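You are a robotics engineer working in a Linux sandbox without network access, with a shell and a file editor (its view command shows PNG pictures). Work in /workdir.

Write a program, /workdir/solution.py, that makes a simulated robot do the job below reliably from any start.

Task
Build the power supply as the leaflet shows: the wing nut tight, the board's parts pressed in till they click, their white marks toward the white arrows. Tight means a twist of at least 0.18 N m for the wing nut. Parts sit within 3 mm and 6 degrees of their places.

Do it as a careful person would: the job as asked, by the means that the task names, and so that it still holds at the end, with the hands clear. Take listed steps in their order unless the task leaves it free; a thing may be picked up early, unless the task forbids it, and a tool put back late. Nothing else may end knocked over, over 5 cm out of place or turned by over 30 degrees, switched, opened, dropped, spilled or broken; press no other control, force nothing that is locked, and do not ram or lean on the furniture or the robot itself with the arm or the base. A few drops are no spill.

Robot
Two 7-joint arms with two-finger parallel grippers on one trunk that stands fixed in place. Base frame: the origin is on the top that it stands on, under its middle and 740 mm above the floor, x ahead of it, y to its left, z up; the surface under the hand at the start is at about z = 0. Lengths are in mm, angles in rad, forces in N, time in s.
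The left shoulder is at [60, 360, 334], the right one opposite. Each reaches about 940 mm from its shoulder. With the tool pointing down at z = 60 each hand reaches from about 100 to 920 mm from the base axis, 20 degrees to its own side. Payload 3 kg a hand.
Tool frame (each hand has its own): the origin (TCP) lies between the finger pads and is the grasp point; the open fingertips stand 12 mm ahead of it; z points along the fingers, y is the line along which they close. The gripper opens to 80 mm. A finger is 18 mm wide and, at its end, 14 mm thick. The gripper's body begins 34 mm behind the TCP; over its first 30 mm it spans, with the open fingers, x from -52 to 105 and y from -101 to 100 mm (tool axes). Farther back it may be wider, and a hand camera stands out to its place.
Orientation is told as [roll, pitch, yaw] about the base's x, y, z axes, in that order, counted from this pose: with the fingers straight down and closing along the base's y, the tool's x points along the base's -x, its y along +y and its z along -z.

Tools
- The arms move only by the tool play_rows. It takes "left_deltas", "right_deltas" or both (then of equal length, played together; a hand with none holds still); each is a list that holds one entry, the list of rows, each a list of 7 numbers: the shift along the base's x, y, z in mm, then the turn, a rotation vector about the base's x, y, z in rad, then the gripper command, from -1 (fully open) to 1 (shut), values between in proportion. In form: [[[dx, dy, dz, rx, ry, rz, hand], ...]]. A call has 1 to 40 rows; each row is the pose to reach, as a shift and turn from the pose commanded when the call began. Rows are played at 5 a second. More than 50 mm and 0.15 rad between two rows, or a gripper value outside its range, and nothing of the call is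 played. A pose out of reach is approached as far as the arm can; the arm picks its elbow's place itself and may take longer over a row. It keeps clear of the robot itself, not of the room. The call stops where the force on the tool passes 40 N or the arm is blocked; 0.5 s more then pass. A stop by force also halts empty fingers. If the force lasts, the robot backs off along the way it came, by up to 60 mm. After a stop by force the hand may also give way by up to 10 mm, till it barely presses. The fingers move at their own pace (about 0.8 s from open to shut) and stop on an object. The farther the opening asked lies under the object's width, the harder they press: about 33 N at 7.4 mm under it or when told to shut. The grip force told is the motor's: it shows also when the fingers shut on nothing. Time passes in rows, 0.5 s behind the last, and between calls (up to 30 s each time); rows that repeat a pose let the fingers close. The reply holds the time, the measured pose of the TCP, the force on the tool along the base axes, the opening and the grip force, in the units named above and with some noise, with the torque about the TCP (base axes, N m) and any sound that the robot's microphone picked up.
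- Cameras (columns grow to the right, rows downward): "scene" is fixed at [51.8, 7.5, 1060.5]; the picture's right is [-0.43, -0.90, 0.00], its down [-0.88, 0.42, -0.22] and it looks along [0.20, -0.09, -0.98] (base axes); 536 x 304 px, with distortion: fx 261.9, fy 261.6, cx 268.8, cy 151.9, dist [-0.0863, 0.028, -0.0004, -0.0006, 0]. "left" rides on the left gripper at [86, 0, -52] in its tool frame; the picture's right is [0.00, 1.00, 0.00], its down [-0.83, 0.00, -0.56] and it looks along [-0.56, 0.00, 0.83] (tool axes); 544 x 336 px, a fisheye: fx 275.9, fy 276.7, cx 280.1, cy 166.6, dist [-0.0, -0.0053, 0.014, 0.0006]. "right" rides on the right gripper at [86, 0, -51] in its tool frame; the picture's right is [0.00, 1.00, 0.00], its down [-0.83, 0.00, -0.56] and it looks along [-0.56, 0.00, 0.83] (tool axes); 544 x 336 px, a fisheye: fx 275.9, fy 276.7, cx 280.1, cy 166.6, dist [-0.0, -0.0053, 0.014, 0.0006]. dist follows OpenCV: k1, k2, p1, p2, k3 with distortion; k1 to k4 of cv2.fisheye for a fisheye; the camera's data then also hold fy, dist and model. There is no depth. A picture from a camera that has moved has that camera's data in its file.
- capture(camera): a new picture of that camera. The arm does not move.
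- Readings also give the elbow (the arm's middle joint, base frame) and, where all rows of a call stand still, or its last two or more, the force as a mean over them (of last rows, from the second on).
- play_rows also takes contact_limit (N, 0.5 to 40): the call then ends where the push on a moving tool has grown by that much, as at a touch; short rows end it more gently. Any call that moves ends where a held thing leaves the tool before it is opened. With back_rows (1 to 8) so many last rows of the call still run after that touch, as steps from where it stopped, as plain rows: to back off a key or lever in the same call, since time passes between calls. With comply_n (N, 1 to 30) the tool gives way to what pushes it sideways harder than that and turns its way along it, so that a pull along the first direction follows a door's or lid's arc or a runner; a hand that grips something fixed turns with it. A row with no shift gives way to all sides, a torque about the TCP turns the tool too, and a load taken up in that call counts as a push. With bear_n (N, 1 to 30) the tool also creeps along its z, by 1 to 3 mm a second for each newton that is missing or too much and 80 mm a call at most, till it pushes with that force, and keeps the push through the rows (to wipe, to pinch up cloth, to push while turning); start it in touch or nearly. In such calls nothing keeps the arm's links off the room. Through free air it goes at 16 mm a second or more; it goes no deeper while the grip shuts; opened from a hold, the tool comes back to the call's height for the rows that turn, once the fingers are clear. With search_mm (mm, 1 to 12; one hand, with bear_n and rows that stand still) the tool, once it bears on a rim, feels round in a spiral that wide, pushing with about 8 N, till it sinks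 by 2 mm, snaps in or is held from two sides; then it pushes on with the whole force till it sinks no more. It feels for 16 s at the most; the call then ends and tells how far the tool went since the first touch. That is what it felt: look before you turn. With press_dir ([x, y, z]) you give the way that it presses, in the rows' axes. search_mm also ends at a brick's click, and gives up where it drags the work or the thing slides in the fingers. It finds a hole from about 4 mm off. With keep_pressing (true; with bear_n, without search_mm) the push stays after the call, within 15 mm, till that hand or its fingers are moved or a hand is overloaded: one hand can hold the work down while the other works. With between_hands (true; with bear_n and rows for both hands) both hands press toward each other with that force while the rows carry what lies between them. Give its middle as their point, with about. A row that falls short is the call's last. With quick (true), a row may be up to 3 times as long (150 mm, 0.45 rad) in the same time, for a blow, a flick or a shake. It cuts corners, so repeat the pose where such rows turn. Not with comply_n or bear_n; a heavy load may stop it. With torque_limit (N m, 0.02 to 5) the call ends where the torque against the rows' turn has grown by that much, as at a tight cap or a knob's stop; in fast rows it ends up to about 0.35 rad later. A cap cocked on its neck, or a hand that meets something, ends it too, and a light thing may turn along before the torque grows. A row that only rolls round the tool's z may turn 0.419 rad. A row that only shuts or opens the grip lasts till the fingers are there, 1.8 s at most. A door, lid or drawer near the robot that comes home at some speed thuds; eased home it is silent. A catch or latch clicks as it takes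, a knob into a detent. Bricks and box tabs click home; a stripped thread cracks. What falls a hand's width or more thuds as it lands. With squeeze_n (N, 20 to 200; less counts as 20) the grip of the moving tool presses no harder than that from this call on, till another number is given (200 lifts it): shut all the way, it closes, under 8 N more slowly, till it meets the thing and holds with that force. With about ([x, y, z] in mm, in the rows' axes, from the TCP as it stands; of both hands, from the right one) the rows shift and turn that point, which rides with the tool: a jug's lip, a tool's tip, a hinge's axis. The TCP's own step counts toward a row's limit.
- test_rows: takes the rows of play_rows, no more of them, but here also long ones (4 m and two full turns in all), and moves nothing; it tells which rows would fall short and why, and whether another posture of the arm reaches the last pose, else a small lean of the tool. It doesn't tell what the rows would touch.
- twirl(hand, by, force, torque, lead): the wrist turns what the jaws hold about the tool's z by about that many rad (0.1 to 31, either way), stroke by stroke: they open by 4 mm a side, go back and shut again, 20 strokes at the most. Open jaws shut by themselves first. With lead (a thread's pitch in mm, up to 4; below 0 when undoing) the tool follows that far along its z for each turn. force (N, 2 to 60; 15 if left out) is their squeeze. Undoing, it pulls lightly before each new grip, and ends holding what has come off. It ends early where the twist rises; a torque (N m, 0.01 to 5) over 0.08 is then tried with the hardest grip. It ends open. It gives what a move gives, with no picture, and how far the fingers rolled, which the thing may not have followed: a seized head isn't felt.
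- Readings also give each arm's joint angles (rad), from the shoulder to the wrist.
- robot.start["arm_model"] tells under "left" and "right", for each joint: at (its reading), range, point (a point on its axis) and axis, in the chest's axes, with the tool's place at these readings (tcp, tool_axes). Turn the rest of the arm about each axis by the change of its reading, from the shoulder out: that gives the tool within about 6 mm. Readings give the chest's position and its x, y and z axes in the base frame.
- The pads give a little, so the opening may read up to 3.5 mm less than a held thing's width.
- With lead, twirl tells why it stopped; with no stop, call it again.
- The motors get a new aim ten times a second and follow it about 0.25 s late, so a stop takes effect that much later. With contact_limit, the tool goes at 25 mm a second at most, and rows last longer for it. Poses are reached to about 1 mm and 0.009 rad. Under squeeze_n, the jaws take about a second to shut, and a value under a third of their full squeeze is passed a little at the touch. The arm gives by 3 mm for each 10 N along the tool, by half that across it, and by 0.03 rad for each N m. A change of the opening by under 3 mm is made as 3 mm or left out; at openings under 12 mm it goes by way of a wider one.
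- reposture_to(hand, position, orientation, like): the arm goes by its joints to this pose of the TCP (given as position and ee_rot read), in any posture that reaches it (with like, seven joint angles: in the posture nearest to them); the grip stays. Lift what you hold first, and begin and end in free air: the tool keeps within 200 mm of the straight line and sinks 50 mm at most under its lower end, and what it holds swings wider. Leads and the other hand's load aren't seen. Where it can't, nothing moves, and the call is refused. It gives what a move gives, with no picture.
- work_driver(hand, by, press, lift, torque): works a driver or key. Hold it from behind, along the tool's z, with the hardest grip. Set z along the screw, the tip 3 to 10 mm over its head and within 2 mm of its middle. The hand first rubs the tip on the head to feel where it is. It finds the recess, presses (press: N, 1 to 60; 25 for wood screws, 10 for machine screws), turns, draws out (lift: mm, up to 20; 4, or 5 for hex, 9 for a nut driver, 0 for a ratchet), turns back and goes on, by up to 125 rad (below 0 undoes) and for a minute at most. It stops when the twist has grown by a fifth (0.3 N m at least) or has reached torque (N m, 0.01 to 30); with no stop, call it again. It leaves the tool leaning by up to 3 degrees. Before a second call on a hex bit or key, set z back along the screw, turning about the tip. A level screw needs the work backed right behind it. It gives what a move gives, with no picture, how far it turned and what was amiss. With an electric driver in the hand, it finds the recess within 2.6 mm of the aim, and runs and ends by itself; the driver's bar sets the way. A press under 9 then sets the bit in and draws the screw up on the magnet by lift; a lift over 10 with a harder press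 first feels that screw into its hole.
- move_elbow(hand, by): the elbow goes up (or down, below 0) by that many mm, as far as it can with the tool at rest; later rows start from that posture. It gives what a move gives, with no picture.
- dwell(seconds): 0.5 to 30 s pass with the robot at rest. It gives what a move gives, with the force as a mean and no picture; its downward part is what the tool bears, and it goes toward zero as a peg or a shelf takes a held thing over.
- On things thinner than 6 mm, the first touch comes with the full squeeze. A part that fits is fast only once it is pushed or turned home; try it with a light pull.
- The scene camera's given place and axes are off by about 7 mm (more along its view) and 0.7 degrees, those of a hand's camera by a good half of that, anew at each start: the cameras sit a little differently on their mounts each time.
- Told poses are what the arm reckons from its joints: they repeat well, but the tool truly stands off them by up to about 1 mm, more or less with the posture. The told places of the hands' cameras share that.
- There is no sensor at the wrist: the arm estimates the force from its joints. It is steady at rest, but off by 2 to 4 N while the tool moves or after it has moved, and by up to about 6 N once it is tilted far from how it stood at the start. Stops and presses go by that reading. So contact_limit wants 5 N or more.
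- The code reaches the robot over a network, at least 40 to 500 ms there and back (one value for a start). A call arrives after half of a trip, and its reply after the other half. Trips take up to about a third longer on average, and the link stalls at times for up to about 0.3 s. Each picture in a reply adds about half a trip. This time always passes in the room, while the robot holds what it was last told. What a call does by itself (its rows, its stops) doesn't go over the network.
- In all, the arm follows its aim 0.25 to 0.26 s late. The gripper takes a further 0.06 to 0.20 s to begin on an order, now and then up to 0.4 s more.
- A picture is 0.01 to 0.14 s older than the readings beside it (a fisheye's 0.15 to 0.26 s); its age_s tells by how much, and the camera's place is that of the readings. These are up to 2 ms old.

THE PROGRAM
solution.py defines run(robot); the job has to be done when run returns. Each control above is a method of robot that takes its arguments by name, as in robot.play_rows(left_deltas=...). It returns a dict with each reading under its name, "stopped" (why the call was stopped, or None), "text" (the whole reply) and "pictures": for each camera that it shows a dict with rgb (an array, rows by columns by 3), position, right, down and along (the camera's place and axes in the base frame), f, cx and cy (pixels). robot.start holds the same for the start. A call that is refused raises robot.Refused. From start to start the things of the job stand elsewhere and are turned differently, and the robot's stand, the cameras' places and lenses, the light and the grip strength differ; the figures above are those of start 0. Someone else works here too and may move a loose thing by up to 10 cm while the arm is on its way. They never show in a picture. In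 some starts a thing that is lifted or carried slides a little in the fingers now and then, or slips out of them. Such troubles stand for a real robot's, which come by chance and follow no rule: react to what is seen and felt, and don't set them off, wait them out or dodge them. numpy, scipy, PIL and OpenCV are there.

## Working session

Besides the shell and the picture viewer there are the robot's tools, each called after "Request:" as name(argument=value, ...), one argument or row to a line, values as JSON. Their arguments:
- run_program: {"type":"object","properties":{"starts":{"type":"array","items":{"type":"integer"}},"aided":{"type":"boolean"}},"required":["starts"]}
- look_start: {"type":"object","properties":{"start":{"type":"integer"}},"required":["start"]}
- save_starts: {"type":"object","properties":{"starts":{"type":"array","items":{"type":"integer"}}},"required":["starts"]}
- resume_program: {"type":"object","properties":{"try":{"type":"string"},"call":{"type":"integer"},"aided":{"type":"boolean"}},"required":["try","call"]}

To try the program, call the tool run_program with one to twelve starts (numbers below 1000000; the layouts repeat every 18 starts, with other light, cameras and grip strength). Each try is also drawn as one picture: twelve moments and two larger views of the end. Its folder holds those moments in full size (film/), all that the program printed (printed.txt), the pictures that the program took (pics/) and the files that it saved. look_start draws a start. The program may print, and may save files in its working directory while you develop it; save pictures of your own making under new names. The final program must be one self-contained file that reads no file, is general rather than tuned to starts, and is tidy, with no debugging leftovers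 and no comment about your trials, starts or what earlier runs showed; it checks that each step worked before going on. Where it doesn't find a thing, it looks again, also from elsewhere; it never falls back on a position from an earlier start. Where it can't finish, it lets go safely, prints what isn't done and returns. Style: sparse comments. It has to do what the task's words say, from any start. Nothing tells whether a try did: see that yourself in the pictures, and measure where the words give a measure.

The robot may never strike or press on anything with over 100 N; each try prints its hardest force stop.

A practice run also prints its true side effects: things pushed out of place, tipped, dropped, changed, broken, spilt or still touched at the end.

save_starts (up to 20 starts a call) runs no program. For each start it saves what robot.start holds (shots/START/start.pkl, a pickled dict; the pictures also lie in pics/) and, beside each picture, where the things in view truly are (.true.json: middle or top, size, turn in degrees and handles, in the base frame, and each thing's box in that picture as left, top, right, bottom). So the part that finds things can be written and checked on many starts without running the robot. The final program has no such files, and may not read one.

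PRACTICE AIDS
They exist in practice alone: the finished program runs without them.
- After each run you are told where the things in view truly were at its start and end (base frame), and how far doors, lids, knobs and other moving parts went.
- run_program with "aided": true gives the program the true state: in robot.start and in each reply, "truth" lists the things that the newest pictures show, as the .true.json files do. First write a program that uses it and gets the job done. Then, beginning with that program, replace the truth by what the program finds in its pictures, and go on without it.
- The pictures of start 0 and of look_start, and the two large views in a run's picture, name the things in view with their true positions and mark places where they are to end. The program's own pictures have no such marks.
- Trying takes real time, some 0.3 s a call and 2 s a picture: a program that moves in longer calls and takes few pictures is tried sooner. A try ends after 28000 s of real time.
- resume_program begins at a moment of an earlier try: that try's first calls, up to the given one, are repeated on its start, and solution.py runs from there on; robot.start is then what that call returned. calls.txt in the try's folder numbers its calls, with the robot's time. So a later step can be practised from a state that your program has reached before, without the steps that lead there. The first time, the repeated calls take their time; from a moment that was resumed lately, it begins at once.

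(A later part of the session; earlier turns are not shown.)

```bash
cd /workdir && cat src/45_grasp.py src/50_arm.py src/55_motion.py
```

```text
# ---------------------------------------------------------------- grasps

class Field:
    """Distances to a shape, in a table."""

    def __init__(self, shape, step):
        self.low, self.step = shape.corners.min(0) - 12, step
        xs, ys, zs = (np.arange(low, high + 12 + step, step) for low, high in zip(self.low, shape.corners.max(0)))
        self.table = np.array([shape.distance(np.eye(4), grid([x], ys, zs)).reshape(len(ys), -1) for x in xs], np.float32)

    def distance(self, points):
        cells = np.clip(((points - self.low) / self.step + 0.5).astype(int), 0, np.array(self.table.shape) - 1)
        return self.table[cells[..., 0], cells[..., 1], cells[..., 2]]


PALM_FIELD, FINGER_FIELD = Field(PALM, 2.0), Field(FINGER, 0.5)


def hand_distance(points, opening):
    """How far points, given in the tool's frame, are from the hand."""
    mirrored = points.copy()
    mirrored[..., 1] = np.abs(points[..., 1]) - opening / 2
    return np.minimum(PALM_FIELD.distance(points), FINGER_FIELD.distance(mirrored))


@cache
def hand_points(opening):
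    points = np.vstack([carry(place, shape.ends[:, 0]) for shape, place in hand_shapes(opening)])
    return points[np.unique(np.rint(points / 2), axis=0, return_index=True)[1]]


def hand_room(tool, opening, things):
    """The gap between the hand and the nearest of the things, up to 10 mm."""
    points, room = carry(tool, hand_points(round(opening, 1))), 10.0
    for shape, place in things:
        if shape.distance(place, carry(tool, [(0, 0, -70)]))[0] < 170:
            theirs = carry(inverse(tool) @ place, shape.ends[:, 0])
            room = min(room, shape.distance(place, points).min(), hand_distance(theirs, opening).min())
    return room


@dataclass(eq=False)
class Grasp:
    tool: np.ndarray        # in the part's frame
    width: float
    cost: float
    way: tuple              # which pinch, yaw and tilt


@cache
def pinch_table(pinch, tilt):
    """Levels on the part's axis and depths in the jaws for a pinch, with costs. Long contacts cost little."""
    breadth, low, high = pinch.breadth, pinch.low, pinch.high
    face = grid(np.linspace(-breadth, breadth, 1 + 2 * int(breadth)), [0], np.linspace(low, high, 1 + 2 * int(high - low)))
    spots = (grid(np.arange(low - 9, high + 9, 0.5 if high - low < 15 else 1.5), [3]) if tilt % 180 == 0
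             else grid(np.arange(low - 6, high + 6.1, 2.0), np.arange(1.5, 11.6, 1.0)))
    rows = []
    for level, depth in spots:
        touch = carry(inverse(shift(z=level) @ turn("y", tilt) @ DOWN @ shift(z=3 - depth)), face)[:, ::2]
        touch = touch[np.all(np.abs(touch) < 8.6, 1)]
        if len(touch) > 2:
            span, margin = np.sqrt(12 * touch.var(0).sum()), 9 - np.abs(touch.mean(0)).max()
            rows.append((level, depth, (max(15 - span, 0) / 7) ** 2 + (max(8 - margin, 0) / 4) ** 2))
    return np.array(sorted(rows, key=lambda row: row[2])).reshape(-1, 3)


def grasps(kind, place, tilts, most_lean, start=0):
    """The pinches of a part at that place that come from above and clear the bench, cheapest first.

    The yaws round a cylinder are counted from `start`."""
    found = []
    for number, pinch in enumerate(kind.pinches):
        base = place @ pinch.frame
        for yaw, tilt in grid(pinch.yaws or np.arange(0, 360, 30) + start, tilts):
            frame = turn("z", yaw) @ turn("y", tilt) @ DOWN
            upward = (base @ frame)[2, :3]
            leaning, slope = np.degrees([np.arccos(np.clip(-upward[2], -1, 1)), np.arcsin(min(abs(upward[1]), 1))])
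            if leaning > most_lean or slope > (35 if pinch.yaws else 20):
                continue
            rows = pinch_table(pinch, tilt)
            lowest = (hand_points(pinch.width + 7) @ upward).min()
            rows = rows[base[2, 3] + rows[:, 0] * base[2, 2] - rows[:, 1] * upward[2] + lowest > 0.6]
            for level, depth, cost in rows[np.unique(rows[:, 0], return_index=True)[1]]:
                found.append(Grasp(pinch.frame @ shift(z=level) @ frame @ shift(z=-depth), pinch.width,
                                   cost + 0.5 * (leaning / 45) ** 2 + (slope / 15) ** 2, (number, yaw, tilt)))
    return sorted(found, key=lambda grasp: grasp.cost)


def hands_apart(lift, finals):
    """The gaps between a hand that holds a part and another in each of the final grasps, all of one width."""
    steps = inverse(lift.tool) @ np.array([final.tool for final in finals])
    back, gaps = np.linalg.inv(steps), np.full(len(finals), 10.0)
    for stride, own_play, their_play in ((13, 0, HANDOVER_PLAY), (1, 0, HANDOVER_PLAY), (1, HANDOVER_PLAY, 0)):
        own, theirs = lift.width + own_play, finals[0].width + their_play
        for frames, moved, fixed in ((steps, theirs, own), (back, own, theirs)):
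            clear, points = gaps > 2, hand_points(moved)[::stride]
            points = points[points[:, 2] > -90] @ frames[clear, :3, :3].transpose(0, 2, 1) + frames[clear, None, :3, 3]
            gaps[clear] = np.minimum(gaps[clear], hand_distance(points, fixed).min(1))
    return gaps


HANDOVER_PLAY = 8

# ---------------------------------------------------------------- arms

def hand_balls(opening):
    """Balls (x, y, z, radius) in the tool's frame that enclose the hand and wrist."""
    balls = [(0, y, z, 27) for y in np.linspace(-84, 84, 7) for z in (-51, -82)]
    balls += [(-36, 0, -60, 29), (50, 0, -70, 18), (88, 0, -51, 21), (0, 0, -130, 62)]
    balls += [(0, side * (opening / 2 + y), z, r) for side in (-1, 1) for y, z, r in ((7, 3, 15), (17, -20, 18))]
    return np.array(balls, float)


def segment_distance(points, first, last):
    run = last - first
    share = np.clip(np.sum((points - first) * run, -1) / np.sum(run * run, -1), 0, 1)
    return np.linalg.norm(points - first - share[..., None] * run, axis=-1)


class Arm:
    """One arm's kinematics and its present state."""

    def __init__(self, hand, start):
        model, chest = start["arm_model"][hand], np.array(start["chest position"])
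        self.hand = hand
        self.pivots, self.axes = np.array(model["point"]) + chest, unit(np.array(model["axis"]))
        self.rest, (self.low, self.high) = np.array(model["at"]), np.array(model["range"]).T
        self.rest_tool = pose(model["tcp"] + chest, Rotation.from_matrix(np.transpose(model["tool_axes"])).as_matrix())
        self.crosses = np.array([np.cross(np.eye(3), axis) for axis in self.axes])
        self.shoulder = self.pivots[0]
        self.side = np.sign(self.shoulder[1])
        self.read(start)
        self.aim, self.asked, self.squeeze = self.tool, self.opening, None
        self.mount, self.balance = TOLD_MOUNT, 1.0
        self.load = None

    def read(self, reply):
        angles = Rotation.from_euler("xyz", reply[self.hand + "_ee_rot"])
        self.tool = pose(reply[self.hand + "_position"], angles.as_matrix()) @ DOWN
        self.joints = np.array(reply[self.hand + "_joint angles"])
        self.opening = reply[self.hand + "_width"]
        self.force = np.array(reply[self.hand + "_wrist_force"])
        self.moment = np.array(reply[self.hand + "_moment"])

    def forward(self, joints):
        """Tool positions and axes, and the joints' pivots and axes, for rows of joint angles."""
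        joints = np.atleast_2d(joints)
        spin, offset = np.tile(np.eye(3), (len(joints), 1, 1)), np.zeros((len(joints), 3))
        pivots, axes = np.zeros((2, len(joints), 7, 3))
        for j, cross in enumerate(self.crosses):
            pivots[:, j], axes[:, j] = spin @ self.pivots[j] + offset, spin @ self.axes[j]
            angle = (joints[:, j] - self.rest[j])[:, None, None]
            spin = spin @ (np.eye(3) + np.sin(angle) * cross + (1 - np.cos(angle)) * (cross @ cross))
            offset = pivots[:, j] - spin @ self.pivots[j]
        return spin @ self.rest_tool[:3, 3] + offset, spin @ self.rest_tool[:3, :3], pivots, axes

    def tool_at(self, joints):
        position, spin = self.forward(joints)[:2]
        return pose(position[0], spin[0])

    def solve(self, target, seeds, steps=40):
        """Joint angles near the seeds that reach the target, which of them do, and how nimble they are."""
        joints = np.atleast_2d(seeds).copy()
        for _ in range(steps):
            position, spin, pivots, axes = self.forward(joints)
            turning = Rotation.from_matrix(target[:3, :3] @ spin.transpose(0, 2, 1)).as_rotvec()
            error = np.c_[(target[:3, 3] - position) / 400, turning]
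            rates = np.concatenate([np.cross(axes, position[:, None] - pivots) / 400, axes], 2)
            square = rates.transpose(0, 2, 1) @ rates
            if np.abs(error).max() < 2e-4:
                break
            step = (rates @ np.linalg.solve(square + 1e-3 * np.eye(6), error[..., None]))[..., 0]
            step *= np.minimum(1, 0.5 / (np.abs(step).max(1, keepdims=True) + 1e-9))
            joints = np.clip(joints + step, self.low + 0.07, self.high - 0.07)
        return joints, np.linalg.norm(error, axis=1) < 2e-3, np.sqrt(np.abs(np.linalg.eigvalsh(square)[:, 0]))

    def balls(self, joints):
        """Centres and radii of balls round the links (the first LINK_BALLS), the hand and its load."""
        position, spin, pivots, axes = self.forward(joints)
        shoulder, upper, elbow, wrist = (pivots[:, j] for j in (1, 2, 3, 4))
        forearm = axes[:, 4] * np.sign(np.sum(axes[:, 4] * (wrist - elbow), 1))[:, None]
        back = -spin[:, :, 2]
        links = [(shoulder + (upper - shoulder) * share, 66) for share in (0.3, 0.6, 0.9)]
        links += [(elbow + axes[:, 3] * side, 66) for side in (-45, 45)]
        links += [(wrist - forearm * length, 64) for length in (330, 255)]
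        links += [(wrist - forearm * length + axes[:, 5] * side * out, 54) for side in (-1, 1)
                  for length, out in ((175, 25), (90, 55), (0, 70))]
        links += [(wrist, 58), (position + back * 175, 55), (position + back * 225, 55)]
        carried = hand_balls(self.opening)
        if self.load is not None:
            carried = np.vstack([carried, self.load.ball()])
        centres = np.concatenate([np.stack([centre for centre, _ in links], 1),
                                  position[:, None] + carried[:, :3] @ spin.transpose(0, 2, 1)], 1)
        return centres, np.r_[[radius for _, radius in links], carried[:, 3]], pivots


LINK_BALLS, FOREARM_BALLS, WRIST_BALLS = 16, 7, 9


def camera_pose(picture):
    axes = np.c_[picture["right"], picture["down"], picture["along"]]
    return pose(picture["position"], Rotation.from_matrix(axes).as_matrix())


# ---------------------------------------------------------------- moving

MAST = np.array([[10, 0, 70], [-150, 0, 800]], float)
MAST_FOOT = Shape(12).box(-10, 0, 165, 60, 0, 100, "other").rod(0, 0, 100, 0, 60, "other")
ARM_FOOT = Shape(12).rod(0, 0, 150, 0, 150, "other").box(-85, 0, 140, 190, 0, 25, "other").box(
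    -70, 0, 140, 130, 0, 130, "other")
ARM_TRUNK = Shape(1e3).rod(0, 0, 190, 0, 400).box(-85, 0, 150, 220, 0, 130)


class Motion:
    """Moves the arms without touching the room, the things on the bench or each other."""

    def __init__(self, robot):
        self.robot = robot
        self.arms = [Arm(hand, robot.start) for hand in HANDS]
        self.random = np.random.default_rng(0)
        self.reply = robot.start

    def bulk(self):
        """Rough shapes and places of all that stands in the room."""
        raise NotImplementedError

    def other(self, arm):
        return self.arms[1 - self.arms.index(arm)]

    def call(self, control, **arguments):
        self.reply = getattr(self.robot, control)(**arguments)
        for arm in self.arms:
            arm.read(self.reply)
        return self.reply

    def fixed_distance(self, points):
        room = [points[..., 2], segment_distance(points, *MAST) - 30, MAST_FOOT.distance(np.eye(4), points)]
        for arm in self.arms:
            room.append(ARM_FOOT.distance(shift(*arm.shoulder[:2]), points))
        return np.min(room, 0)

    def clearance(self, arm, joints, with_hand=True, partner=None):
        """The room that the arm has in each posture. `partner` is a planned posture of the other arm."""
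        centres, radii, pivots = arm.balls(joints)
        if not with_hand:
            centres, radii = centres[:, :LINK_BALLS], radii[:LINK_BALLS]
        room = self.fixed_distance(centres)
        for shape, place in self.bulk():
            room = np.minimum(room, shape.distance(place, centres))
        mate = self.other(arm)
        mate_centres, mate_radii, _ = mate.balls(mate.joints if partner is None else partner)
        apart = np.linalg.norm(centres[:, :, None] - mate_centres[0], axis=-1) - mate_radii
        room = np.minimum(room, apart.min(-1))
        for column, first, radius in ((mate.shoulder, 0, 102), (arm.shoulder, FOREARM_BALLS, 72)):
            far = centres[:, first:]
            trunk = np.minimum(segment_distance(far, column * (1, 1, 0), column) - radius,
                               np.linalg.norm(far - column, axis=-1) - 100)
            room[:, first:] = np.minimum(room[:, first:], trunk)
        upper = segment_distance(centres[:, LINK_BALLS - 3:], pivots[:, 1:2], pivots[:, 2:3]) - 62
        room[:, LINK_BALLS - 3:] = np.minimum(room[:, LINK_BALLS - 3:], upper)
        return (room - radii).min(1)

    def postures(self, arm, stations, partner=None, last_with_hand=False):
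        """Postures at the first station from which the tool can glide through the others: (cost, joints), best first."""
        seeds = self.random.uniform(arm.low, arm.high, (130, 7))
        seeds[:60, [1, 3, 5]] = self.random.normal((0, 2.2, 1), 0.4, (60, 3))
        seeds[:60, [0, 2, 4]] *= 0.4
        seeds[0] = arm.joints
        first, good, nimble = arm.solve(stations[0], seeds)
        first, nimble = first[good], nimble[good]
        if not len(first):
            return []
        joints, slack = first, np.minimum(first - arm.low, arm.high - first)
        room = self.clearance(arm, first, partner=partner)
        for before, station in zip(stations, stations[1:]):
            distance, angle = gap(before, station)
            for step in blend(before, station, int(max(distance / 50, angle / 25)) + 1):
                moved, good, now_nimble = arm.solve(step, joints, 12)
                good &= np.abs(moved - joints).max(1) < 0.7
                joints, nimble = moved, np.minimum(nimble, now_nimble)
                slack = np.minimum(slack, np.minimum(joints - arm.low, arm.high - joints))
                room = np.minimum(room, np.where(good, self.clearance(arm, joints, last_with_hand, partner), -1))
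        cost = (12 * np.sum(np.maximum(0.45 - slack, 0) ** 2, 1) + 60 * np.maximum(0.2 - nimble, 0) ** 2
                + (np.maximum(40 - room, 0) / 30) ** 2 + 0.04 * np.sum((first - arm.joints) ** 2, 1)
                + 0.12 * np.sum(first[:, [2, 4]] ** 2, 1) + 0.05 * first[:, 0] ** 2)
        order = [k for k in np.argsort(cost) if room[k] > 3 and slack[k].min() > 0.1 and nimble[k] > 0.04]
        return [(cost[k], first[k]) for k in order]

    def route(self, arm, goal):
        """Joint angles to pass on a clear way to the goal, or None."""
        ends = np.array([arm.joints, goal])
        tight = self.clearance(arm, ends)

        def free(first, last):
            line = np.linspace(first, last, int(np.abs(last - first).max() / 0.03) + 2)
            away = np.abs(line[:, None] - ends).max(2)
            needed = np.minimum(25, (np.minimum(tight, 25) - 2 + 40 * np.maximum(away - 0.1, 0)).min(1))
            return all(np.all(self.clearance(arm, line[k::4]) > needed[k::4])
                       for k in (0, 2, 1, 3) if k < len(line))

        if free(*ends):
            return [goal]
        trees = [[(ends[0], None)], [(ends[1], None)]]
        for attempt in range(1200):
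            grown, target = trees[attempt % 2], trees[1 - attempt % 2]
            wish = np.clip(self.random.normal(ends[0] + self.random.random() * (ends[1] - ends[0]),
                                              0.3 + attempt / 400), arm.low + 0.1, arm.high - 0.1)
            near = min(grown, key=lambda node: np.sum((node[0] - wish) ** 2))
            node = (near[0] + (wish - near[0]) * min(1, 0.7 / np.abs(wish - near[0]).max()), near)
            if not free(near[0], node[0]):
                continue
            grown.append(node)
            across = min(target, key=lambda other: np.sum((other[0] - node[0]) ** 2))
            if free(node[0], across[0]):
                head, tail = (node, across) if attempt % 2 == 0 else (across, node)
                way = lineage(head)[::-1] + lineage(tail)
                short = [0]
                while short[-1] < len(way) - 1:
                    here = short[-1]
                    short.append(next(k for k in range(len(way) - 1, here, -1)
                                      if k == here + 1 or free(way[here], way[k])))
                return [way[k] for k in short[1:]]
        return None

    def travel(self, arm, goal, target=None):
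        """Goes to a posture through free air; False if there is no way."""
        for _ in range(4):
            way = self.route(arm, goal)
            if way is None:
                return False
            stops = np.vstack([np.linspace(first, last, int(np.abs((last - first) * SWING).max()) + 2)[1:]
                               for first, last in zip([arm.joints] + way, way)])
            if all(self.reposture(arm, joints, target if k == len(stops) - 1 else None)
                   for k, joints in enumerate(stops)):
                return True
        return False

    def reposture(self, arm, joints, target=None, splits=2):
        target = arm.tool_at(joints) if target is None else target
        axes = (target @ DOWN)[:3, :3]
        angles = [np.arctan2(axes[2, 1], axes[2, 2]), -np.arcsin(np.clip(axes[2, 0], -1, 1)), np.arctan2(axes[1, 0], axes[0, 0])]
        try:
            self.call("reposture_to", hand=arm.hand, position=target[:3, 3].tolist(),
                      orientation=[float(angle) for angle in angles], like=joints.tolist())
        except self.robot.Refused as refusal:
            debug("refused", refusal, arm.joints, joints)
            return (splits > 0 and self.reposture(arm, (arm.joints + joints) / 2, None, splits - 1)
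                    and self.reposture(arm, joints, target, splits - 1))
        arrived = gap(arm.tool, target)[0] < 4 and not self.reply["stopped"]
        if not arrived or np.abs(arm.joints - joints).max() > 0.2: debug("reposture off", self.reply["stopped"], gap(arm.tool, target), arm.joints - joints)
        arm.aim = target if arrived else arm.tool
        return arrived

    def reach(self, arm, stations, options=None):
        """Brings the tool to the first station, in a posture that suits the others; False if it cannot."""
        options = self.postures(arm, stations) if options is None else options
        tried = []
        for _, joints in options:
            if len(tried) < 3 and all(np.abs(joints - old).max() > 0.8 for old in tried):
                if self.travel(arm, joints, stations[0]):
                    return True
                tried.append(joints)
        return False

    def play(self, arm, targets, opening=None, **options):
        """Plays one row for each pose. Gives why the call was stopped, or None."""
        if opening is not None:
            arm.asked = opening
        grip = float(np.clip(1 - arm.asked / 40, -1, 1))
        rows = [[*(target[:3, 3] - arm.aim[:3, 3]).tolist(),
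                 *Rotation.from_matrix(target[:3, :3] @ arm.aim[:3, :3].T).as_rotvec().tolist(), grip]
                for target in targets]
        self.call("play_rows", **{arm.hand + "_deltas": [rows]}, **options)
        distance, angle = gap(arm.tool, targets[-1])
        astray = self.reply["stopped"] or "bear_n" in options or distance > 6 or angle > 2
        if astray and not options: debug("astray", self.reply["stopped"], distance, angle, arm.joints)
        arm.aim = arm.tool if astray else targets[-1]
        return self.reply["stopped"]

    def glide(self, arm, target, step=30, opening=None, **options):
        """Moves the tool in a straight line, by `step` in each row."""
        distance, angle = gap(arm.aim, target)
        count = min(int(max(distance / step, angle / 7)) + 1, 38)
        return self.play(arm, blend(arm.aim, target, count) + [target], opening, **options)

    def jaws(self, arm, opening, squeeze=None):
        options = {} if squeeze is None else {"squeeze_n": squeeze}
        self.play(arm, [arm.aim] * 3, opening, **options)

    def look(self, arm):
        picture = self.robot.capture(camera=arm.hand)["pictures"][arm.hand]
        camera = camera_pose(picture)
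        tool = pose(arm.tool[:3, 3], camera[:3, :3] @ TOLD_MOUNT[:3, :3].T)
        view = View(picture, arm.hand, tool, arm.mount, arm.opening, arm.balance)
        record(view, picture, self)
        return view


SWING = np.array([1.1, 1.1, 1.1, 1.1, 0.8, 0.8, 0.3])
TOLD_MOUNT = shift(86.5, 0, -51.7) @ turn("y", -34.2) @ turn("z", 90)


def blend(first, last, count):
    turning = Rotation.from_matrix(last[:3, :3] @ first[:3, :3].T).as_rotvec()
    return [pose(first[:3, 3] + (last[:3, 3] - first[:3, 3]) * share,
                 Rotation.from_rotvec(turning * share).as_matrix() @ first[:3, :3])
            for share in np.arange(1, count + 1) / count]


def lineage(node):
    return [] if node is None else [node[0]] + lineage(node[1])


def viewpoint(arm, spot, yaw, tilt, distance):
    """The tool's pose at which the camera looks at the spot, `tilt` degrees off the vertical."""
    camera = turn("z", yaw) @ turn("y", 34.2 - tilt) @ DOWN @ pose(axes=TOLD_MOUNT[:3, :3])
    return shift(*spot) @ camera @ shift(z=-distance) @ inverse(TOLD_MOUNT)
```

```bash
cd /workdir && cat src/60_bench.py src/70_looking.py
```

```text
# ---------------------------------------------------------------- what is known of the bench

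@dataclass(eq=False)
class Part:
    name: str
    socket: str
    place: np.ndarray = None    # while it lies on the bench
    fitted: np.ndarray = None   # in the board's frame, once it is home

    @property
    def kind(self):
        return KINDS[self.name]


@dataclass
class Load:
    part: Part
    held: np.ndarray            # the part in the tool's frame
    width: float

    def ball(self):
        return np.r_[self.held[:3, 3], np.linalg.norm(self.part.kind.bulk.corners, axis=1).max()]


def level_yaw(place):
    """The yaw about a part's axis at which the jaws close level."""
    return round(heading(place[2])) if abs(place[2, 2]) < 0.98 else 0


def fits_round(kind, grasp):
    return hand_room(grasp.tool, grasp.width + 1.5, [(kind.bulk, np.eye(4))]) > 0.2


def crowding(room):
    return (max(5 - room, 0) / 3.5) ** 2


class Bench:
    """The places of the things, and the choice of grasps among them."""

    def __init__(self):
        self.parts = [Part(*step) for step in STEPS]
        self.board = self.leaflet = self.holder = None
        self.margin = []

    def things(self, but=None):
        if self.leaflet is None:
            return UNKNOWN_ROOM
        things = [(BOARD_BULK, self.board), (LEAFLET_BULK, self.leaflet), (WALL, shift(self.leaflet[0, 3] + 200))]
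        things += self.margin if self.holder is None else [(HOLDER_BULK, self.holder)]
        places = [(part, part.place if part.fitted is None else self.board @ part.fitted) for part in self.parts]
        return things + [(part.kind.bulk, place) for part, place in places if place is not None and part is not but]

    def homes(self, part, held):
        """The poses in which the part is home with the hand above it."""
        kind = part.kind
        middle = self.board @ shift(*SOCKETS[part.socket], kind.seated)
        homes = [middle @ alike for alike in kind.alike if (alike @ inverse(held))[2, 2] < -0.7]
        if kind.round and homes:
            start = heading((homes[0] @ inverse(held))[:, 1])
            homes = [shift(*middle[:3, 3]) @ turn("z", yaw - start) @ pose(axes=homes[0][:3, :3]) for yaw in range(0, 360, 30)]
        return homes

    def finals(self, part):
        """The grasps in which the part can be put home, their costs raised where it is crowded there."""
        kind, things, rooms, found = part.kind, self.things(part), {}, []

        def room_at(tool, width):
            key = (width, *np.round(tool[:3].ravel(), 2) + 0.0)
            if key not in rooms:
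                rooms[key] = hand_room(tool, width + 7, things)
            return rooms[key]

        for end_up in [UPRIGHT, INVERTED][:1 + any(alike[2, 2] < 0 for alike in kind.alike)]:
            for grasp in grasps(kind, shift(z=kind.seated) @ end_up, (0, 180), 1, level_yaw(part.place)):
                if grasp.cost < 5 and fits_round(kind, grasp):
                    best = 0
                    for home in self.homes(part, inverse(grasp.tool)):
                        best = best if best > 5 else max(best, room_at(home @ grasp.tool, grasp.width))
                    if best > 0.8:
                        found.append(Grasp(grasp.tool, grasp.width, grasp.cost + crowding(best), grasp.way))
        return sorted(found, key=lambda grasp: grasp.cost)

    def approach(self, part, grasp):
        """The opening with which the hand gets to a grasp of a lying part, and the cost; None if it cannot."""
        tool, things = part.place @ grasp.tool, self.things(part) + FIXTURES
        if not fits_round(part.kind, grasp):
            return None
        options = []
        for play, cost in ((13, 0), (7, 0.5)):
            opening = grasp.width + play
            room = hand_room(tool, opening, things)
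            if room > 1.5 and carry(tool, hand_points(opening))[:, 2].min() > 0.4:
                room = min(room, *(hand_room(tool @ shift(z=-back), opening, things) for back in (15, 40)))
                options += [(cost + crowding(room), opening)] if room > 1.5 else []
                if room > 4:
                    break
        return min(options)[::-1] if options else None

    def lifts(self, part):
        return grasps(part.kind, part.place, range(-170, 181, 10), 52, level_yaw(part.place))

    def plans(self, part):
        """Ways to get the part into a final grasp: (cost, first grasp, its opening, the other hand's grasp or None)."""
        finals, plans = self.finals(part), {}
        for grasp in finals:
            if grasp.way not in plans and lean(part.place @ grasp.tool @ DOWN) < 35:
                way_in = self.approach(part, grasp)
                if way_in:
                    plans[grasp.way] = (grasp.cost + way_in[1], grasp, way_in[0], None)
        if plans:
            return sorted(plans.values(), key=lambda plan: plan[0])
        for lift in self.lifts(part):
            if abs(lift.tool[2, 1]) > 0.5:
                continue
            bound = min([plan[0] for plan in plans.values()], default=11) + 1.2
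            hopeful = [final for final in finals if (final.way[1] - lift.way[1]) % 90 == 0
                       and lift.cost + final.cost < plans.get((lift.way, final.way), [bound])[0]]
            groups = [[final for final in hopeful if final.width == width] for width in {final.width for final in hopeful}]
            way_in = groups and self.approach(part, lift)
            for group in groups if way_in else []:
                for final, room in zip(group, hands_apart(lift, group)):
                    cost = lift.cost + way_in[1] + final.cost + crowding(room)
                    if room > 2 and cost < plans.get((lift.way, final.way), [np.inf])[0]:
                        plans[lift.way, final.way] = (cost, lift, way_in[0], final)
        return sorted(plans.values(), key=lambda plan: plan[0])

    def shifts(self, part):
        """Ways to pick the part up only to lay it elsewhere: (cost, grasp, opening)."""
        found = {}
        for lift in self.lifts(part):
            if lift.cost < min([cost for cost, _, _ in found.values()], default=11) + 1.2 and lift.way not in found:
                way_in = self.approach(part, lift)
                if way_in:
                    found[lift.way] = (lift.cost + way_in[1], lift, way_in[0])
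        return sorted(found.values(), key=lambda option: option[0])

    def clear_spots(self, part, side):
        """Spots on the mat with much room round them, the best first."""
        spots = grid(np.arange(220, 521, 20.0), np.arange(-480, 481, 20.0), [10])
        room = np.min([shape.distance(place, spots + (0, 0, z)) for shape, place in self.things(part) + FIXTURES
                       for z in (-5, 60)], 0)
        return spots[np.argsort(-np.minimum(room, 125) + 0.03 * np.linalg.norm(spots - (370, 300 * side, 0), axis=1)), :2]


WALL = Shape(1e3).box(100, 0, 200, 3000, 0, 2000)
UNKNOWN_ROOM = [(Shape(1e3).box(700, 0, 600, 3000, 0, 275).box(300, 0, 600, 1300, 0, 65), np.eye(4)), (WALL, shift(680))]
FIXTURES = [(MAST_FOOT, np.eye(4)), (ARM_FOOT, shift(60, 360)), (ARM_FOOT, shift(60, -360))]

# ---------------------------------------------------------------- looking

class Lost(Trouble):
    """A part is not where it was thought to be."""


class Looking(Motion, Bench):
    """Keeps the knowledge of the bench up to date."""

    def __init__(self, robot):
        Motion.__init__(self, robot)
        Bench.__init__(self)

    def bulk(self):
        return self.things()

    def park(self, arm):
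        spot = shift(330, arm.side * 520, 340) @ DOWN
        if gap(arm.tool, spot)[0] > 20 and not self.reach(arm, [spot]):
            self.glide(arm, shift(z=60) @ arm.aim)
            self.reach(arm, [spot])

    def by_reach(self, spot):
        return sorted(self.arms, key=lambda arm: -arm.side * spot[1])

    def look_from(self, arm, spot, yaw, tilt, distance):
        """A list with the view from there, empty if the arm cannot get there."""
        return [self.look(arm)] if self.reach(arm, [viewpoint(arm, spot, yaw, tilt, distance)]) else []

    def overview(self, yaw=0):
        views = []
        for arm in self.arms:
            self.park(self.other(arm))
            for x, y in ((400, 90), (230, 100), (250, 420), (420, 400)):
                TAG[0] = "survey"
                views += self.look_from(arm, (x, y * arm.side, 0), yaw, 0, 420)
        return views

    def hide_known(self, views, but=None):
        hiding = [thing for thing in self.things(but) if thing[0] is not WALL]
        for view in views:
            view.hiding = hiding

    def mask_known(self, views):
        masks = [(MAST_FOOT, np.eye(4)), (ARM_TRUNK, shift(60, 360)), (ARM_TRUNK, shift(60, -360))]
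        masks += [(shape, place) for shape, place in ((BOARD_BULK, self.board), (LEAFLET_SHADE, self.leaflet),
                                                      (HOLDER_BULK, self.holder)) if place is not None]
        masks += [(part.kind.bulk, part.place) for part in self.parts if part.place is not None]
        masks += [(part.kind.bulk, self.board @ part.fitted) for part in self.parts if part.fitted is not None]
        for view in views:
            view.hiding = masks

    def survey(self):
        """Finds the board, the leaflet, the holder and the parts, and learns how the cameras sit."""
        for arm in self.arms:
            self.glide(arm, shift(z=max(0, 350 - arm.tool[2, 3])) @ arm.aim)
        views = []
        for yaw in (0, 50, -50):
            fresh = self.overview(yaw)
            for arm in self.arms:
                own = [view for view in fresh if view.hand == arm.hand]
                if own and yaw == 0:
                    arm.balance = white_balance(own)
                    for view in own:
                        view.rgb = (view.rgb * arm.balance).astype(np.float32)
            views += fresh
            self.board = None
            self.mask_known(views)
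            self.board = find_board(views)
            self.mask_known(views)
            self.leaflet = None if self.board is None else find_leaflet(views)
            if self.leaflet is not None:
                break
        else:
            raise Trouble("the board and its leaflet are not found")
        self.board = on_bench(self.board)
        self.margin = [(Shape(1e3).box(300, 0, 700, 1400, 0, 60), np.eye(4))]
        for arm in self.arms[::-1]:
            self.park(self.other(arm))
            self.calibrate(arm)
        self.margin = []
        for view in views:
            view.mount = self.arms[HANDS.index(view.hand)].mount
        self.mask_known(views)
        self.holder = find_holder(views)
        self.spot_parts(views, False)

    def calibrate(self, arm):
        sightings, middle = [], carry(self.board, (0, -40, PCB_TOP))
        TAG[0] = "calib"
        for yaw, tilt, distance in ((0, 34, 175), (85, 25, 175), (0, 0, 200), (-85, 25, 175), (-170 * arm.side, 25, 185)):
            for view in self.look_from(arm, middle, yaw, tilt, distance):
                seen, share = sight_board(view, self.board)
                debug("calib", share)
                sightings += [(view.tool, seen)] if share > 0.35 else []
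        if len(sightings) < 3:
            raise Trouble("the board is not seen well enough")
        arm.mount, self.board = solve_mount(sightings, self.board)

    def spot_parts(self, views, every_rest):
        """Looks in the views for the parts whose places are not known."""
        def missing():
            return [part for part in self.parts if part.place is None and part.fitted is None]

        self.mask_known(views)
        for card in [part for part in missing() if part.name == "card" and self.holder is not None]:
            near = best_views(views, (self.holder @ CARD_SLOT @ shift(z=12))[:3, 3], 3)
            place = best_spin(near, card.kind.shape, self.holder @ CARD_SLOT, card.kind.spins)[0]
            debug("card", evidence(near, card.kind, place))
            card.place = place if not every_rest or evidence(near, card.kind, place) > 0.1 else None
        for rests in (every_rest, True):
            self.mask_known(views)
            parts = missing()
            for part, place in zip(parts, find_parts(views, [part.kind for part in parts], rests) if parts else []):
                part.place = place

    def search(self, part):
        """Looks over the whole bench for a part that is not where it was."""
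        part.place, views = None, []
        for yaw in (0, 50, -50):
            views += self.overview(yaw)
            self.spot_parts(views, True)
            if part.place is not None:
                return
        raise Trouble("it is nowhere to be seen")

    def close_views(self, part):
        """Two near views of a part from different sides, one of them toward its top if it lies."""
        spot, axis = part.place[:3, 3], part.place[:3, 2]
        for arm in self.by_reach(spot):
            self.park(self.other(arm))
            natural = heading(spot - arm.shoulder)
            first = heading(-axis) if abs(axis[2]) < 0.7 and len(part.kind.spins) > 2 else natural
            first = heading(part.place[:3, 0]) + 30 if part.name == "card" else first
            views, yaws = [], []
            TAG[0] = "inspect " + part.name
            for tilt, distance in ((36, 160), (15, 200)):
                for yaw in first + np.array([0, 40, -40, 110, -110, 180, 75, -75, 145, -145]):
                    if len(views) < 2 and all(np.cos(np.radians(yaw - old)) < 0.4 for old in yaws):
                        camera = (viewpoint(arm, spot, yaw, tilt, distance) @ TOLD_MOUNT)[:3, 3]
                        hidden = cast([(shape, shift(*-camera) @ place) for shape, place in self.things(part)],
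                                      unit(spot - camera)[None])[0][0] < distance - 5
                        found = [] if hidden else self.look_from(arm, spot, yaw, tilt, distance)
                        views, yaws = views + found, yaws + [yaw] * len(found)
            if views:
                return arm, views
        raise Trouble("no hand gets a view of it")

    def inspect(self, part):
        """Measures where a part lies. Gives the arm that is over it."""
        arm, views = self.close_views(part)
        self.hide_known(views, part)
        if part.name == "card" and lean(part.place) < 20:
            place = best_spin(views, part.kind.shape, part.place, part.kind.spins)[0]
            place, share = refine(views, part.kind.shape, place, (2, 2, 1, 0.05, 0.05, 0.05), (8, 5, 3, 2))
        else:
            place, share = locate(views, part.kind, part.place[:3, 3], 9)
        debug("inspect", part.name, share, evidence(views, part.kind, place), place[:3, 3], lean(place), self.truly(part, place))
        if share < 0.45 or evidence(views, part.kind, place) < -0.3:
            raise Lost("it is not where it was")
        part.place = place
        return arm

    def truly(self, part, place):
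        name = {"toroid": "transformer"}.get(part.name, part.name)
        near = [place[:3, 3] - t["centre"] for t in self.reply.get("truth") or [] if t["name"].split()[-1] == name]
        return min(near, key=np.linalg.norm) if near else None

    def sight(self, arm, view):
        """Brings the board's place up to date from a near view."""
        view.hiding = [thing for thing in self.things() if thing[0] not in (BOARD_BULK, WALL)]
        if arm.load:
            view.hiding.append((arm.load.part.kind.bulk, view.tool @ arm.load.held))
        board, share = refine([view], BOARD, self.board, (2, 2, 0.7, 0.002, 0.002, 0.02), (8, 5, 3, 2))
        debug("board", share, untwist(inverse(self.board) @ board) * [1, 1, 1, 57, 57, 57])
        self.board = board


def on_bench(place):
    return shift(*place[:2, 3]) @ turn("z", heading(place[:, 0]))
```

```bash
cd /workdir && cat src/75_handling.py src/80_fitting.py exp.py; ls runs tmp
```

```text
# ---------------------------------------------------------------- picking up and handing over

SQUEEZE = 200


class Handling(Looking):
    """Gets parts into the grasps in which they can be fitted."""

    def fetch(self, part):
        """Gives the arm that then holds the part."""
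        for _ in range(3):
            nearest = self.inspect(part)
            plans = self.plans(part)
            for arm in (nearest, self.other(nearest)):
                self.park(self.other(arm))
                choice = self.choose(arm, part, plans)
                if choice:
                    (_, grasp, opening, final), postures, meeting = choice
                    debug("plan", arm.hand, grasp.way, grasp.tool[:3, 3], grasp.cost, opening, final and (final.way, final.tool[2, 3], final.cost))
                    self.pick(arm, part, grasp, opening, postures)
                    return self.hand_over(arm, final, *meeting) if final else arm
            self.lay_elsewhere(part)
        raise Trouble("no way to take it")

    def pick_postures(self, arm, part, grasp):
        return self.postures(arm, [part.place @ grasp.tool @ shift(z=-back) for back in (75, 0)])

    def choose(self, arm, part, plans):
        """The best of the first few plans that the arms can carry out, with the postures for it."""
        def awkward(plan):
            tool = part.place @ plan[1].tool
            return plan[0] + 0.15 * (1 + tool[:2, 0] @ unit(tool[:2, 3] - arm.shoulder[:2]))

        choices = []
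        for plan in sorted(plans, key=awkward)[:14]:
            _, grasp, _, final = plan
            postures = self.pick_postures(arm, part, grasp)
            fitting = postures and self.fitting_way(self.other(arm) if final else arm, part, inverse((final or grasp).tool),
                                                    (final or grasp).width, self.parked(arm) if final else None)
            meeting = fitting and (self.meeting(arm, grasp, final) if final else (0,))
            if meeting:
                choices.append((plan[0] + postures[0][0] + fitting[0] + meeting[0], plan, postures, meeting[1:]))
                debug("choice", plan[0], postures[0][0], fitting[0], meeting[0])
                if len(choices) == 3 or choices[-1][0] < plans[0][0] + (3.5 if final else 1.8):
                    break
        return min(choices, key=lambda choice: choice[0])[1:] if choices else None

    def parked(self, arm):
        return arm.solve(shift(330, arm.side * 520, 340) @ DOWN, [0.3 * arm.side, -0.5, 0, 2.4, 0, 1.2, 0])[0][0]

    def fitting_way(self, arm, part, held, width, partner=None):
        """The cost, the home and the postures above it for a part that is held so; None if there is no way."""
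        things, ways = self.things(part), []
        homes = [(hand_room(home @ inverse(held), width + 7, things), home) for home in self.homes(part, held)]
        homes = [(crowding(room) + 0.2 * (home @ inverse(held))[0, 0], home) for room, home in homes if room > 0.3]
        for cost, home in sorted(homes, key=lambda option: option[0]):
            tool = home @ inverse(held)
            postures = self.postures(arm, [shift(z=part.kind.travel + 50) @ tool, tool], partner)
            if postures:
                ways.append((cost + postures[0][0], home, postures))
                if len(ways) == 2 or postures[0][0] < 1:
                    break
        return min(ways, key=lambda way: way[0], default=None)

    def meeting(self, giver, lift, final):
        """Where the hands can meet: cost, the giver's pose and its postures; None if nowhere."""
        taker, (to_giver, to_taker) = self.other(giver), (-lift.tool[:3, 2], -final.tool[:3, 2])
        between = unit(to_giver - to_taker)
        upward = to_giver + to_taker + 1e-3 * lift.tool[:3, 0]
        upward = unit(upward - between * (upward @ between))
        level = pose(axes=np.array([np.cross(between, upward) * giver.side, between * giver.side, upward]))
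        found = []
        for x, z, roll, yaw in MEETINGS:
            place = shift(x, 0, z) @ turn("z", yaw) @ turn("y", roll) @ level
            giving = self.postures(giver, [place @ lift.tool @ shift(z=-back) for back in (0, 100)])
            taking = giving and self.postures(taker, [place @ final.tool @ shift(z=-back) for back in (115, 0)], giving[0][1])
            if taking:
                found.append((giving[0][0] + taking[0][0], place @ lift.tool, giving))
                if found[-1][0] < 2.2 or len(found) == 4:
                    break
        return min(found, key=lambda option: option[0], default=None)

    def close_in(self, arm, part, place, grasp, backs, spread, hiding):
        """Moves the open hand onto a part in stages, looking at each. Gives the part's pose."""
        views, shape = [], part.kind.shape
        background = "mat" if place[2, 3] < 30 else "other"
        for back, further in zip(backs, backs[1:] + (None,)):
            views.append(self.look(arm))
            views[-1].hiding = hiding
            fitted, share = refine(views[-2:], shape, place, spread, (7, 4, 2), background)
            debug("close_in", back, share, evidence(views[-1:], part.kind, fitted), untwist(inverse(place) @ fitted) * [1, 1, 1, 57, 57, 57], self.truly(part, fitted))
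            if share < 0.35 or evidence(views[-1:], part.kind, fitted) < -1:
                raise Lost("it has gone")
            place = fitted
            if further is not None:
                stopped = self.glide(arm, place @ grasp.tool @ shift(z=-further), 5 if further == 0 else 20,
                                     **({"contact_limit": 9} if further == 0 else {}))
                short = (inverse(arm.tool) @ place @ grasp.tool)[2, 3] - further
                if stopped:
                    debug("stopped", stopped, short)
                    if short > 2.5:
                        self.glide(arm, arm.tool @ shift(z=-60))
                        raise Lost("the fingers met something on the way to it")
                    self.glide(arm, arm.tool @ shift(z=-0.8))
        return place

    def grip(self, arm, part, place, grasp):
        """Shuts the jaws, which centre and square the part."""
        self.jaws(arm, 0, 200)
        astray = untwist(inverse(arm.tool) @ place @ grasp.tool)
        debug("grip", arm.opening, grasp.width, astray * [1, 1, 1, 57, 57, 57], self.reply[arm.hand + "_grip_force"])
        arm.load = Load(part, twist(astray * (1, 0, 1, 0, 1, 0)) @ inverse(grasp.tool), grasp.width)
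        return max(grasp.width - 4, 0.4) < arm.opening < grasp.width + 2

    def pick(self, arm, part, grasp, opening, postures):
        TAG[0] = "pick " + part.name
        above = part.place @ grasp.tool @ shift(z=-75)
        self.jaws(arm, opening)
        if not self.reach(arm, [above], postures):
            raise Trouble("the hand does not get above it")
        hiding = [thing for thing in self.things(part) if thing[0] is not WALL]
        part.place = self.close_in(arm, part, part.place, grasp, (75, 28, 0), (1.5, 1.5, 0.4, 0.01, 0.01, 0.03), hiding)
        if not self.grip(arm, part, part.place, grasp):
            arm.load = None
            self.jaws(arm, opening)
            self.glide(arm, arm.aim @ shift(z=-75))
            raise Trouble("the jaws did not close on it as they should")
        part.place = None
        self.glide(arm, shift(z=14) @ arm.aim, 7)
        self.glide(arm, shift(z=25) @ arm.aim @ shift(z=-45))
        self.check_load(arm)

    def check_load(self, arm):
        """Measures how the part sits in the jaws. Gives the view."""
        load, view = arm.load, self.look(arm)
        kind = load.part.kind
        if arm.opening < max(load.width - 5, 0.4):
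            arm.load = None
            raise Lost("it slipped out of the jaws")
        place = view.tool @ load.held
        fitted, share = refine([view], kind.shape, place, (0.3, 0.2, 1.5, 0.01, 0.03, 0.02), (6, 3, 2), "other", view.tool)
        slid, slid_share = relocate_held(view, kind, place)
        moved = slid_share > share + 0.08
        debug("load", arm.opening, share, slid_share, "SLID" * bool(moved), (inverse(view.tool) @ fitted - load.held)[:3, 3], gap(place, fitted)[1],
              (inverse(view.tool) @ slid - load.held)[:3, 3], gap(place, slid)[1], self.truly(load.part, slid if moved else fitted))
        load.held = inverse(view.tool) @ (slid if moved else fitted)
        return view

    def hand_over(self, giver, final, giving, postures):
        taker, part = self.other(giver), giver.load.part
        TAG[0] = "handover " + part.name
        self.jaws(taker, final.width + HANDOVER_PLAY)
        if not self.reach(giver, [giving], postures):
            raise Trouble("the hands cannot meet")
        self.check_load(giver)
        place = giver.tool @ giver.load.held
        if hands_apart(Grasp(inverse(giver.load.held), giver.load.width, 0, ()), [final])[0] < 1.5:
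            raise Trouble("it has slid in the jaws")
        if not self.reach(taker, [place @ final.tool @ shift(z=-back) for back in (115, 0)]):
            raise Trouble("the hands cannot meet")
        self.glide(taker, place @ final.tool @ shift(z=-65))
        hiding = hand_shapes(giver.opening, giver.tool, PAD_SEEN)
        place = self.close_in(taker, part, place, final, (65, 25, 0), (1.2, 1.2, 1.2, 0.015, 0.015, 0.015), hiding)
        if not self.grip(taker, part, place, final):
            taker.load = None
            self.jaws(taker, final.width + HANDOVER_PLAY)
            self.glide(taker, taker.aim @ shift(z=-115))
            raise Trouble("the second hand did not close on it as it should")
        debug("forces", giver.force, taker.force)
        self.jaws(giver, giver.load.width + HANDOVER_PLAY)
        giver.load = None
        self.glide(giver, giver.aim @ shift(z=-30), 10)
        self.glide(giver, giver.aim @ shift(z=-70))
        self.park(giver)
        self.check_load(taker)
        return taker

    def lay_elsewhere(self, part):
        for arm in self.by_reach(part.place[:3, 3]):
            self.park(self.other(arm))
            for _, grasp, opening in self.shifts(part)[:10]:
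                postures = self.pick_postures(arm, part, grasp)
                if postures:
                    self.pick(arm, part, grasp, opening, postures)
                    return self.lay_down(arm)
        raise Trouble("no hand gets at it")

    def lay_down(self, arm):
        """Lays the held part on a clear spot of the mat, on the side that points away from the hand."""
        part, held, opening = arm.load.part, arm.load.held, arm.load.width + 10
        TAG[0] = "lay " + part.name
        sides = np.vstack([np.eye(3), -np.eye(3)] + [unit(held[2, :3] * (1, 1, 0))] * (not part.kind.pinches[0].yaws))
        under = held[:3, :3] @ sides[np.argmax(sides @ held[2, :3])]
        level = DOWN @ pose(axes=Rotation.align_vectors([UP], [under])[0].as_matrix() @ held[:3, :3])
        for spot in self.clear_spots(part, arm.side)[:60:4]:
            for yaw in (0, 90, -90, 180):
                place = set_down(part.kind.shape, spot, turn("z", yaw) @ level)
                tool = place @ inverse(held)
                tool[2, 3] += max(0.6 - carry(tool, hand_points(opening))[:, 2].min(), 0)
                if hand_room(tool, opening, self.things(part) + FIXTURES) > 9 and self.reach(arm, [shift(z=80) @ tool, tool]):
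                    self.glide(arm, shift(z=18) @ tool)
                    self.glide(arm, shift(z=0.3) @ tool, 3, contact_limit=7)
                    self.jaws(arm, opening)
                    arm.load, part.place = None, place
                    self.glide(arm, arm.aim @ shift(z=-75))
                    return
        raise Trouble("there is no clear spot to lay it on")


MEETINGS = [(x, z, roll, yaw) for yaw in (0, 30, -30) for x, z in ((330, 170), (390, 260), (260, 230)) for roll in (0, -35, 35)]

# ---------------------------------------------------------------- fitting

class Assembly(Handling):
    def fit(self, arm):
        part, load = arm.load.part, arm.load
        kind = part.kind
        TAG[0] = "fit " + part.name
        way = self.fitting_way(arm, part, load.held, load.width)
        if not way:
            raise Trouble("the hand does not get to its socket")
        in_board = inverse(self.board) @ way[1]

        def goal(height):
            return self.board @ shift(z=height) @ in_board @ inverse(load.held)

        def height():
            return (inverse(self.board) @ arm.tool @ load.held)[2, 3] - kind.seated

        def tell(what):
            now = inverse(self.board @ in_board) @ arm.tool @ load.held
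            text = self.reply["text"]
            debug(what, now[:3, 3], arm.force, arm.opening, arm.moment[2], "|", [l[:200] for l in text.splitlines() if not l.startswith(("left", "right", "time", "chest", "head", "truth"))][:4])

        if not self.reach(arm, [goal(kind.travel + 50)], way[2]):
            raise Trouble("the hand does not get above its socket")
        self.sight(arm, self.check_load(arm))
        self.glide(arm, goal(kind.travel + 5))
        self.sight(arm, self.check_load(arm))
        self.glide(arm, goal(kind.travel + 3))
        self.glide(arm, goal(-2 if part.name != "nut" else kind.travel - 3), 2, contact_limit=8)
        tell("touch")
        self.look(arm)
        if part.name != "nut" and height() > kind.travel - 2:
            self.play(arm, [arm.aim] * 4, bear_n=20, search_mm=3)
            tell("search")
            self.look(arm)
        if part.socket != "stud":
            self.play(arm, [arm.aim] * 10, bear_n=30)
            tell("press")
            self.look(arm)
        if part.name == "nut":
            sign = 1
            for k in range(5):
                self.play(arm, [arm.aim @ turn("z", 10 * j) for j in range(1, 10)] + [arm.aim @ turn("z", 90)], bear_n=5, torque_limit=0.25)
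                tell("turn")
                self.play(arm, [arm.aim @ turn("z", 10 * j) for j in range(1, 10)] + [arm.aim @ turn("z", 90)], bear_n=5, torque_limit=0.25)
                tell("turn")
                self.look(arm)
                self.jaws(arm, 46)
                self.play(arm, [arm.aim @ turn("z", -20 * j) for j in range(1, 10)] + [arm.aim @ turn("z", -180)])
                self.look(arm)
                self.jaws(arm, 0)
                tell("regrip")
        self.jaws(arm, load.width + 7)
        tell("open")
        arm.load, part.fitted = None, in_board
        self.glide(arm, shift(z=70) @ arm.aim)
        self.look(arm)
        debug("fitted", self.truly(part, self.board @ in_board))
import traceback
def run(robot):
    t0=time.time(); c=Assembly(robot)
    try:
        c.survey(); debug('surveyed',time.time()-t0,c.reply['time'],[p.name for p in c.parts if p.place is None])
        for part in c.parts:
            debug('==',part.name,round(time.time()-t0),c.reply['time'])
            for attempt in range(3):
                try:
                    if part.place is None: c.search(part)
                    c.fit(c.fetch(part)); break
                except Trouble as e:
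                    print('TROUBLE',part.name,e); debug('TROUBLE',part.name,e)
                    for a in c.arms:
                        if not a.load and a.tool[2,3]<330: c.glide(a,a.aim@shift(z=-50)); c.park(a)
                    for a in c.arms:
                        if a.load: c.lay_down(a)
                    if isinstance(e,Lost) and 'gone' not in str(e): part.place=None
    except Exception: print(traceback.format_exc())
    finally: save_log()
    print('end',time.time()-t0,c.reply['time'])
runs:
002_start1
003_start0
004_start0
005_start0
006_start0
007_start3
008_start8
009_start1
009_start4
010_start1
011_start11
011_start15
011_start16
011_start2
011_start7
011_start9
012_start6
012_start8
013_start6
014_start12
014_start13
014_start5
015_start0
016_start0
017_start0

tmp:
a.png
b.png
board.pkl
board2.pkl
c.png
c1.py
c2.py
c3.py
c4.py
cal008_start8.pkl
cal009_start1.pkl
cal009_start4.pkl
cal11.pkl
cal15.pkl
cal16.pkl
cal2.pkl
cal7.pkl
cal8.pkl
cal9.pkl
f1.py
h1.py
h2.py
n1.py
near.py
p0.py
p1.py
p2.py
pa.txt
pb.txt
pp.txt
probe.py
r1.py
ref.py
s1.py
s2.py
s3.py
s4.py
slides.py
sv.py
v1.py
v2.py
v3.py
v4.py
```

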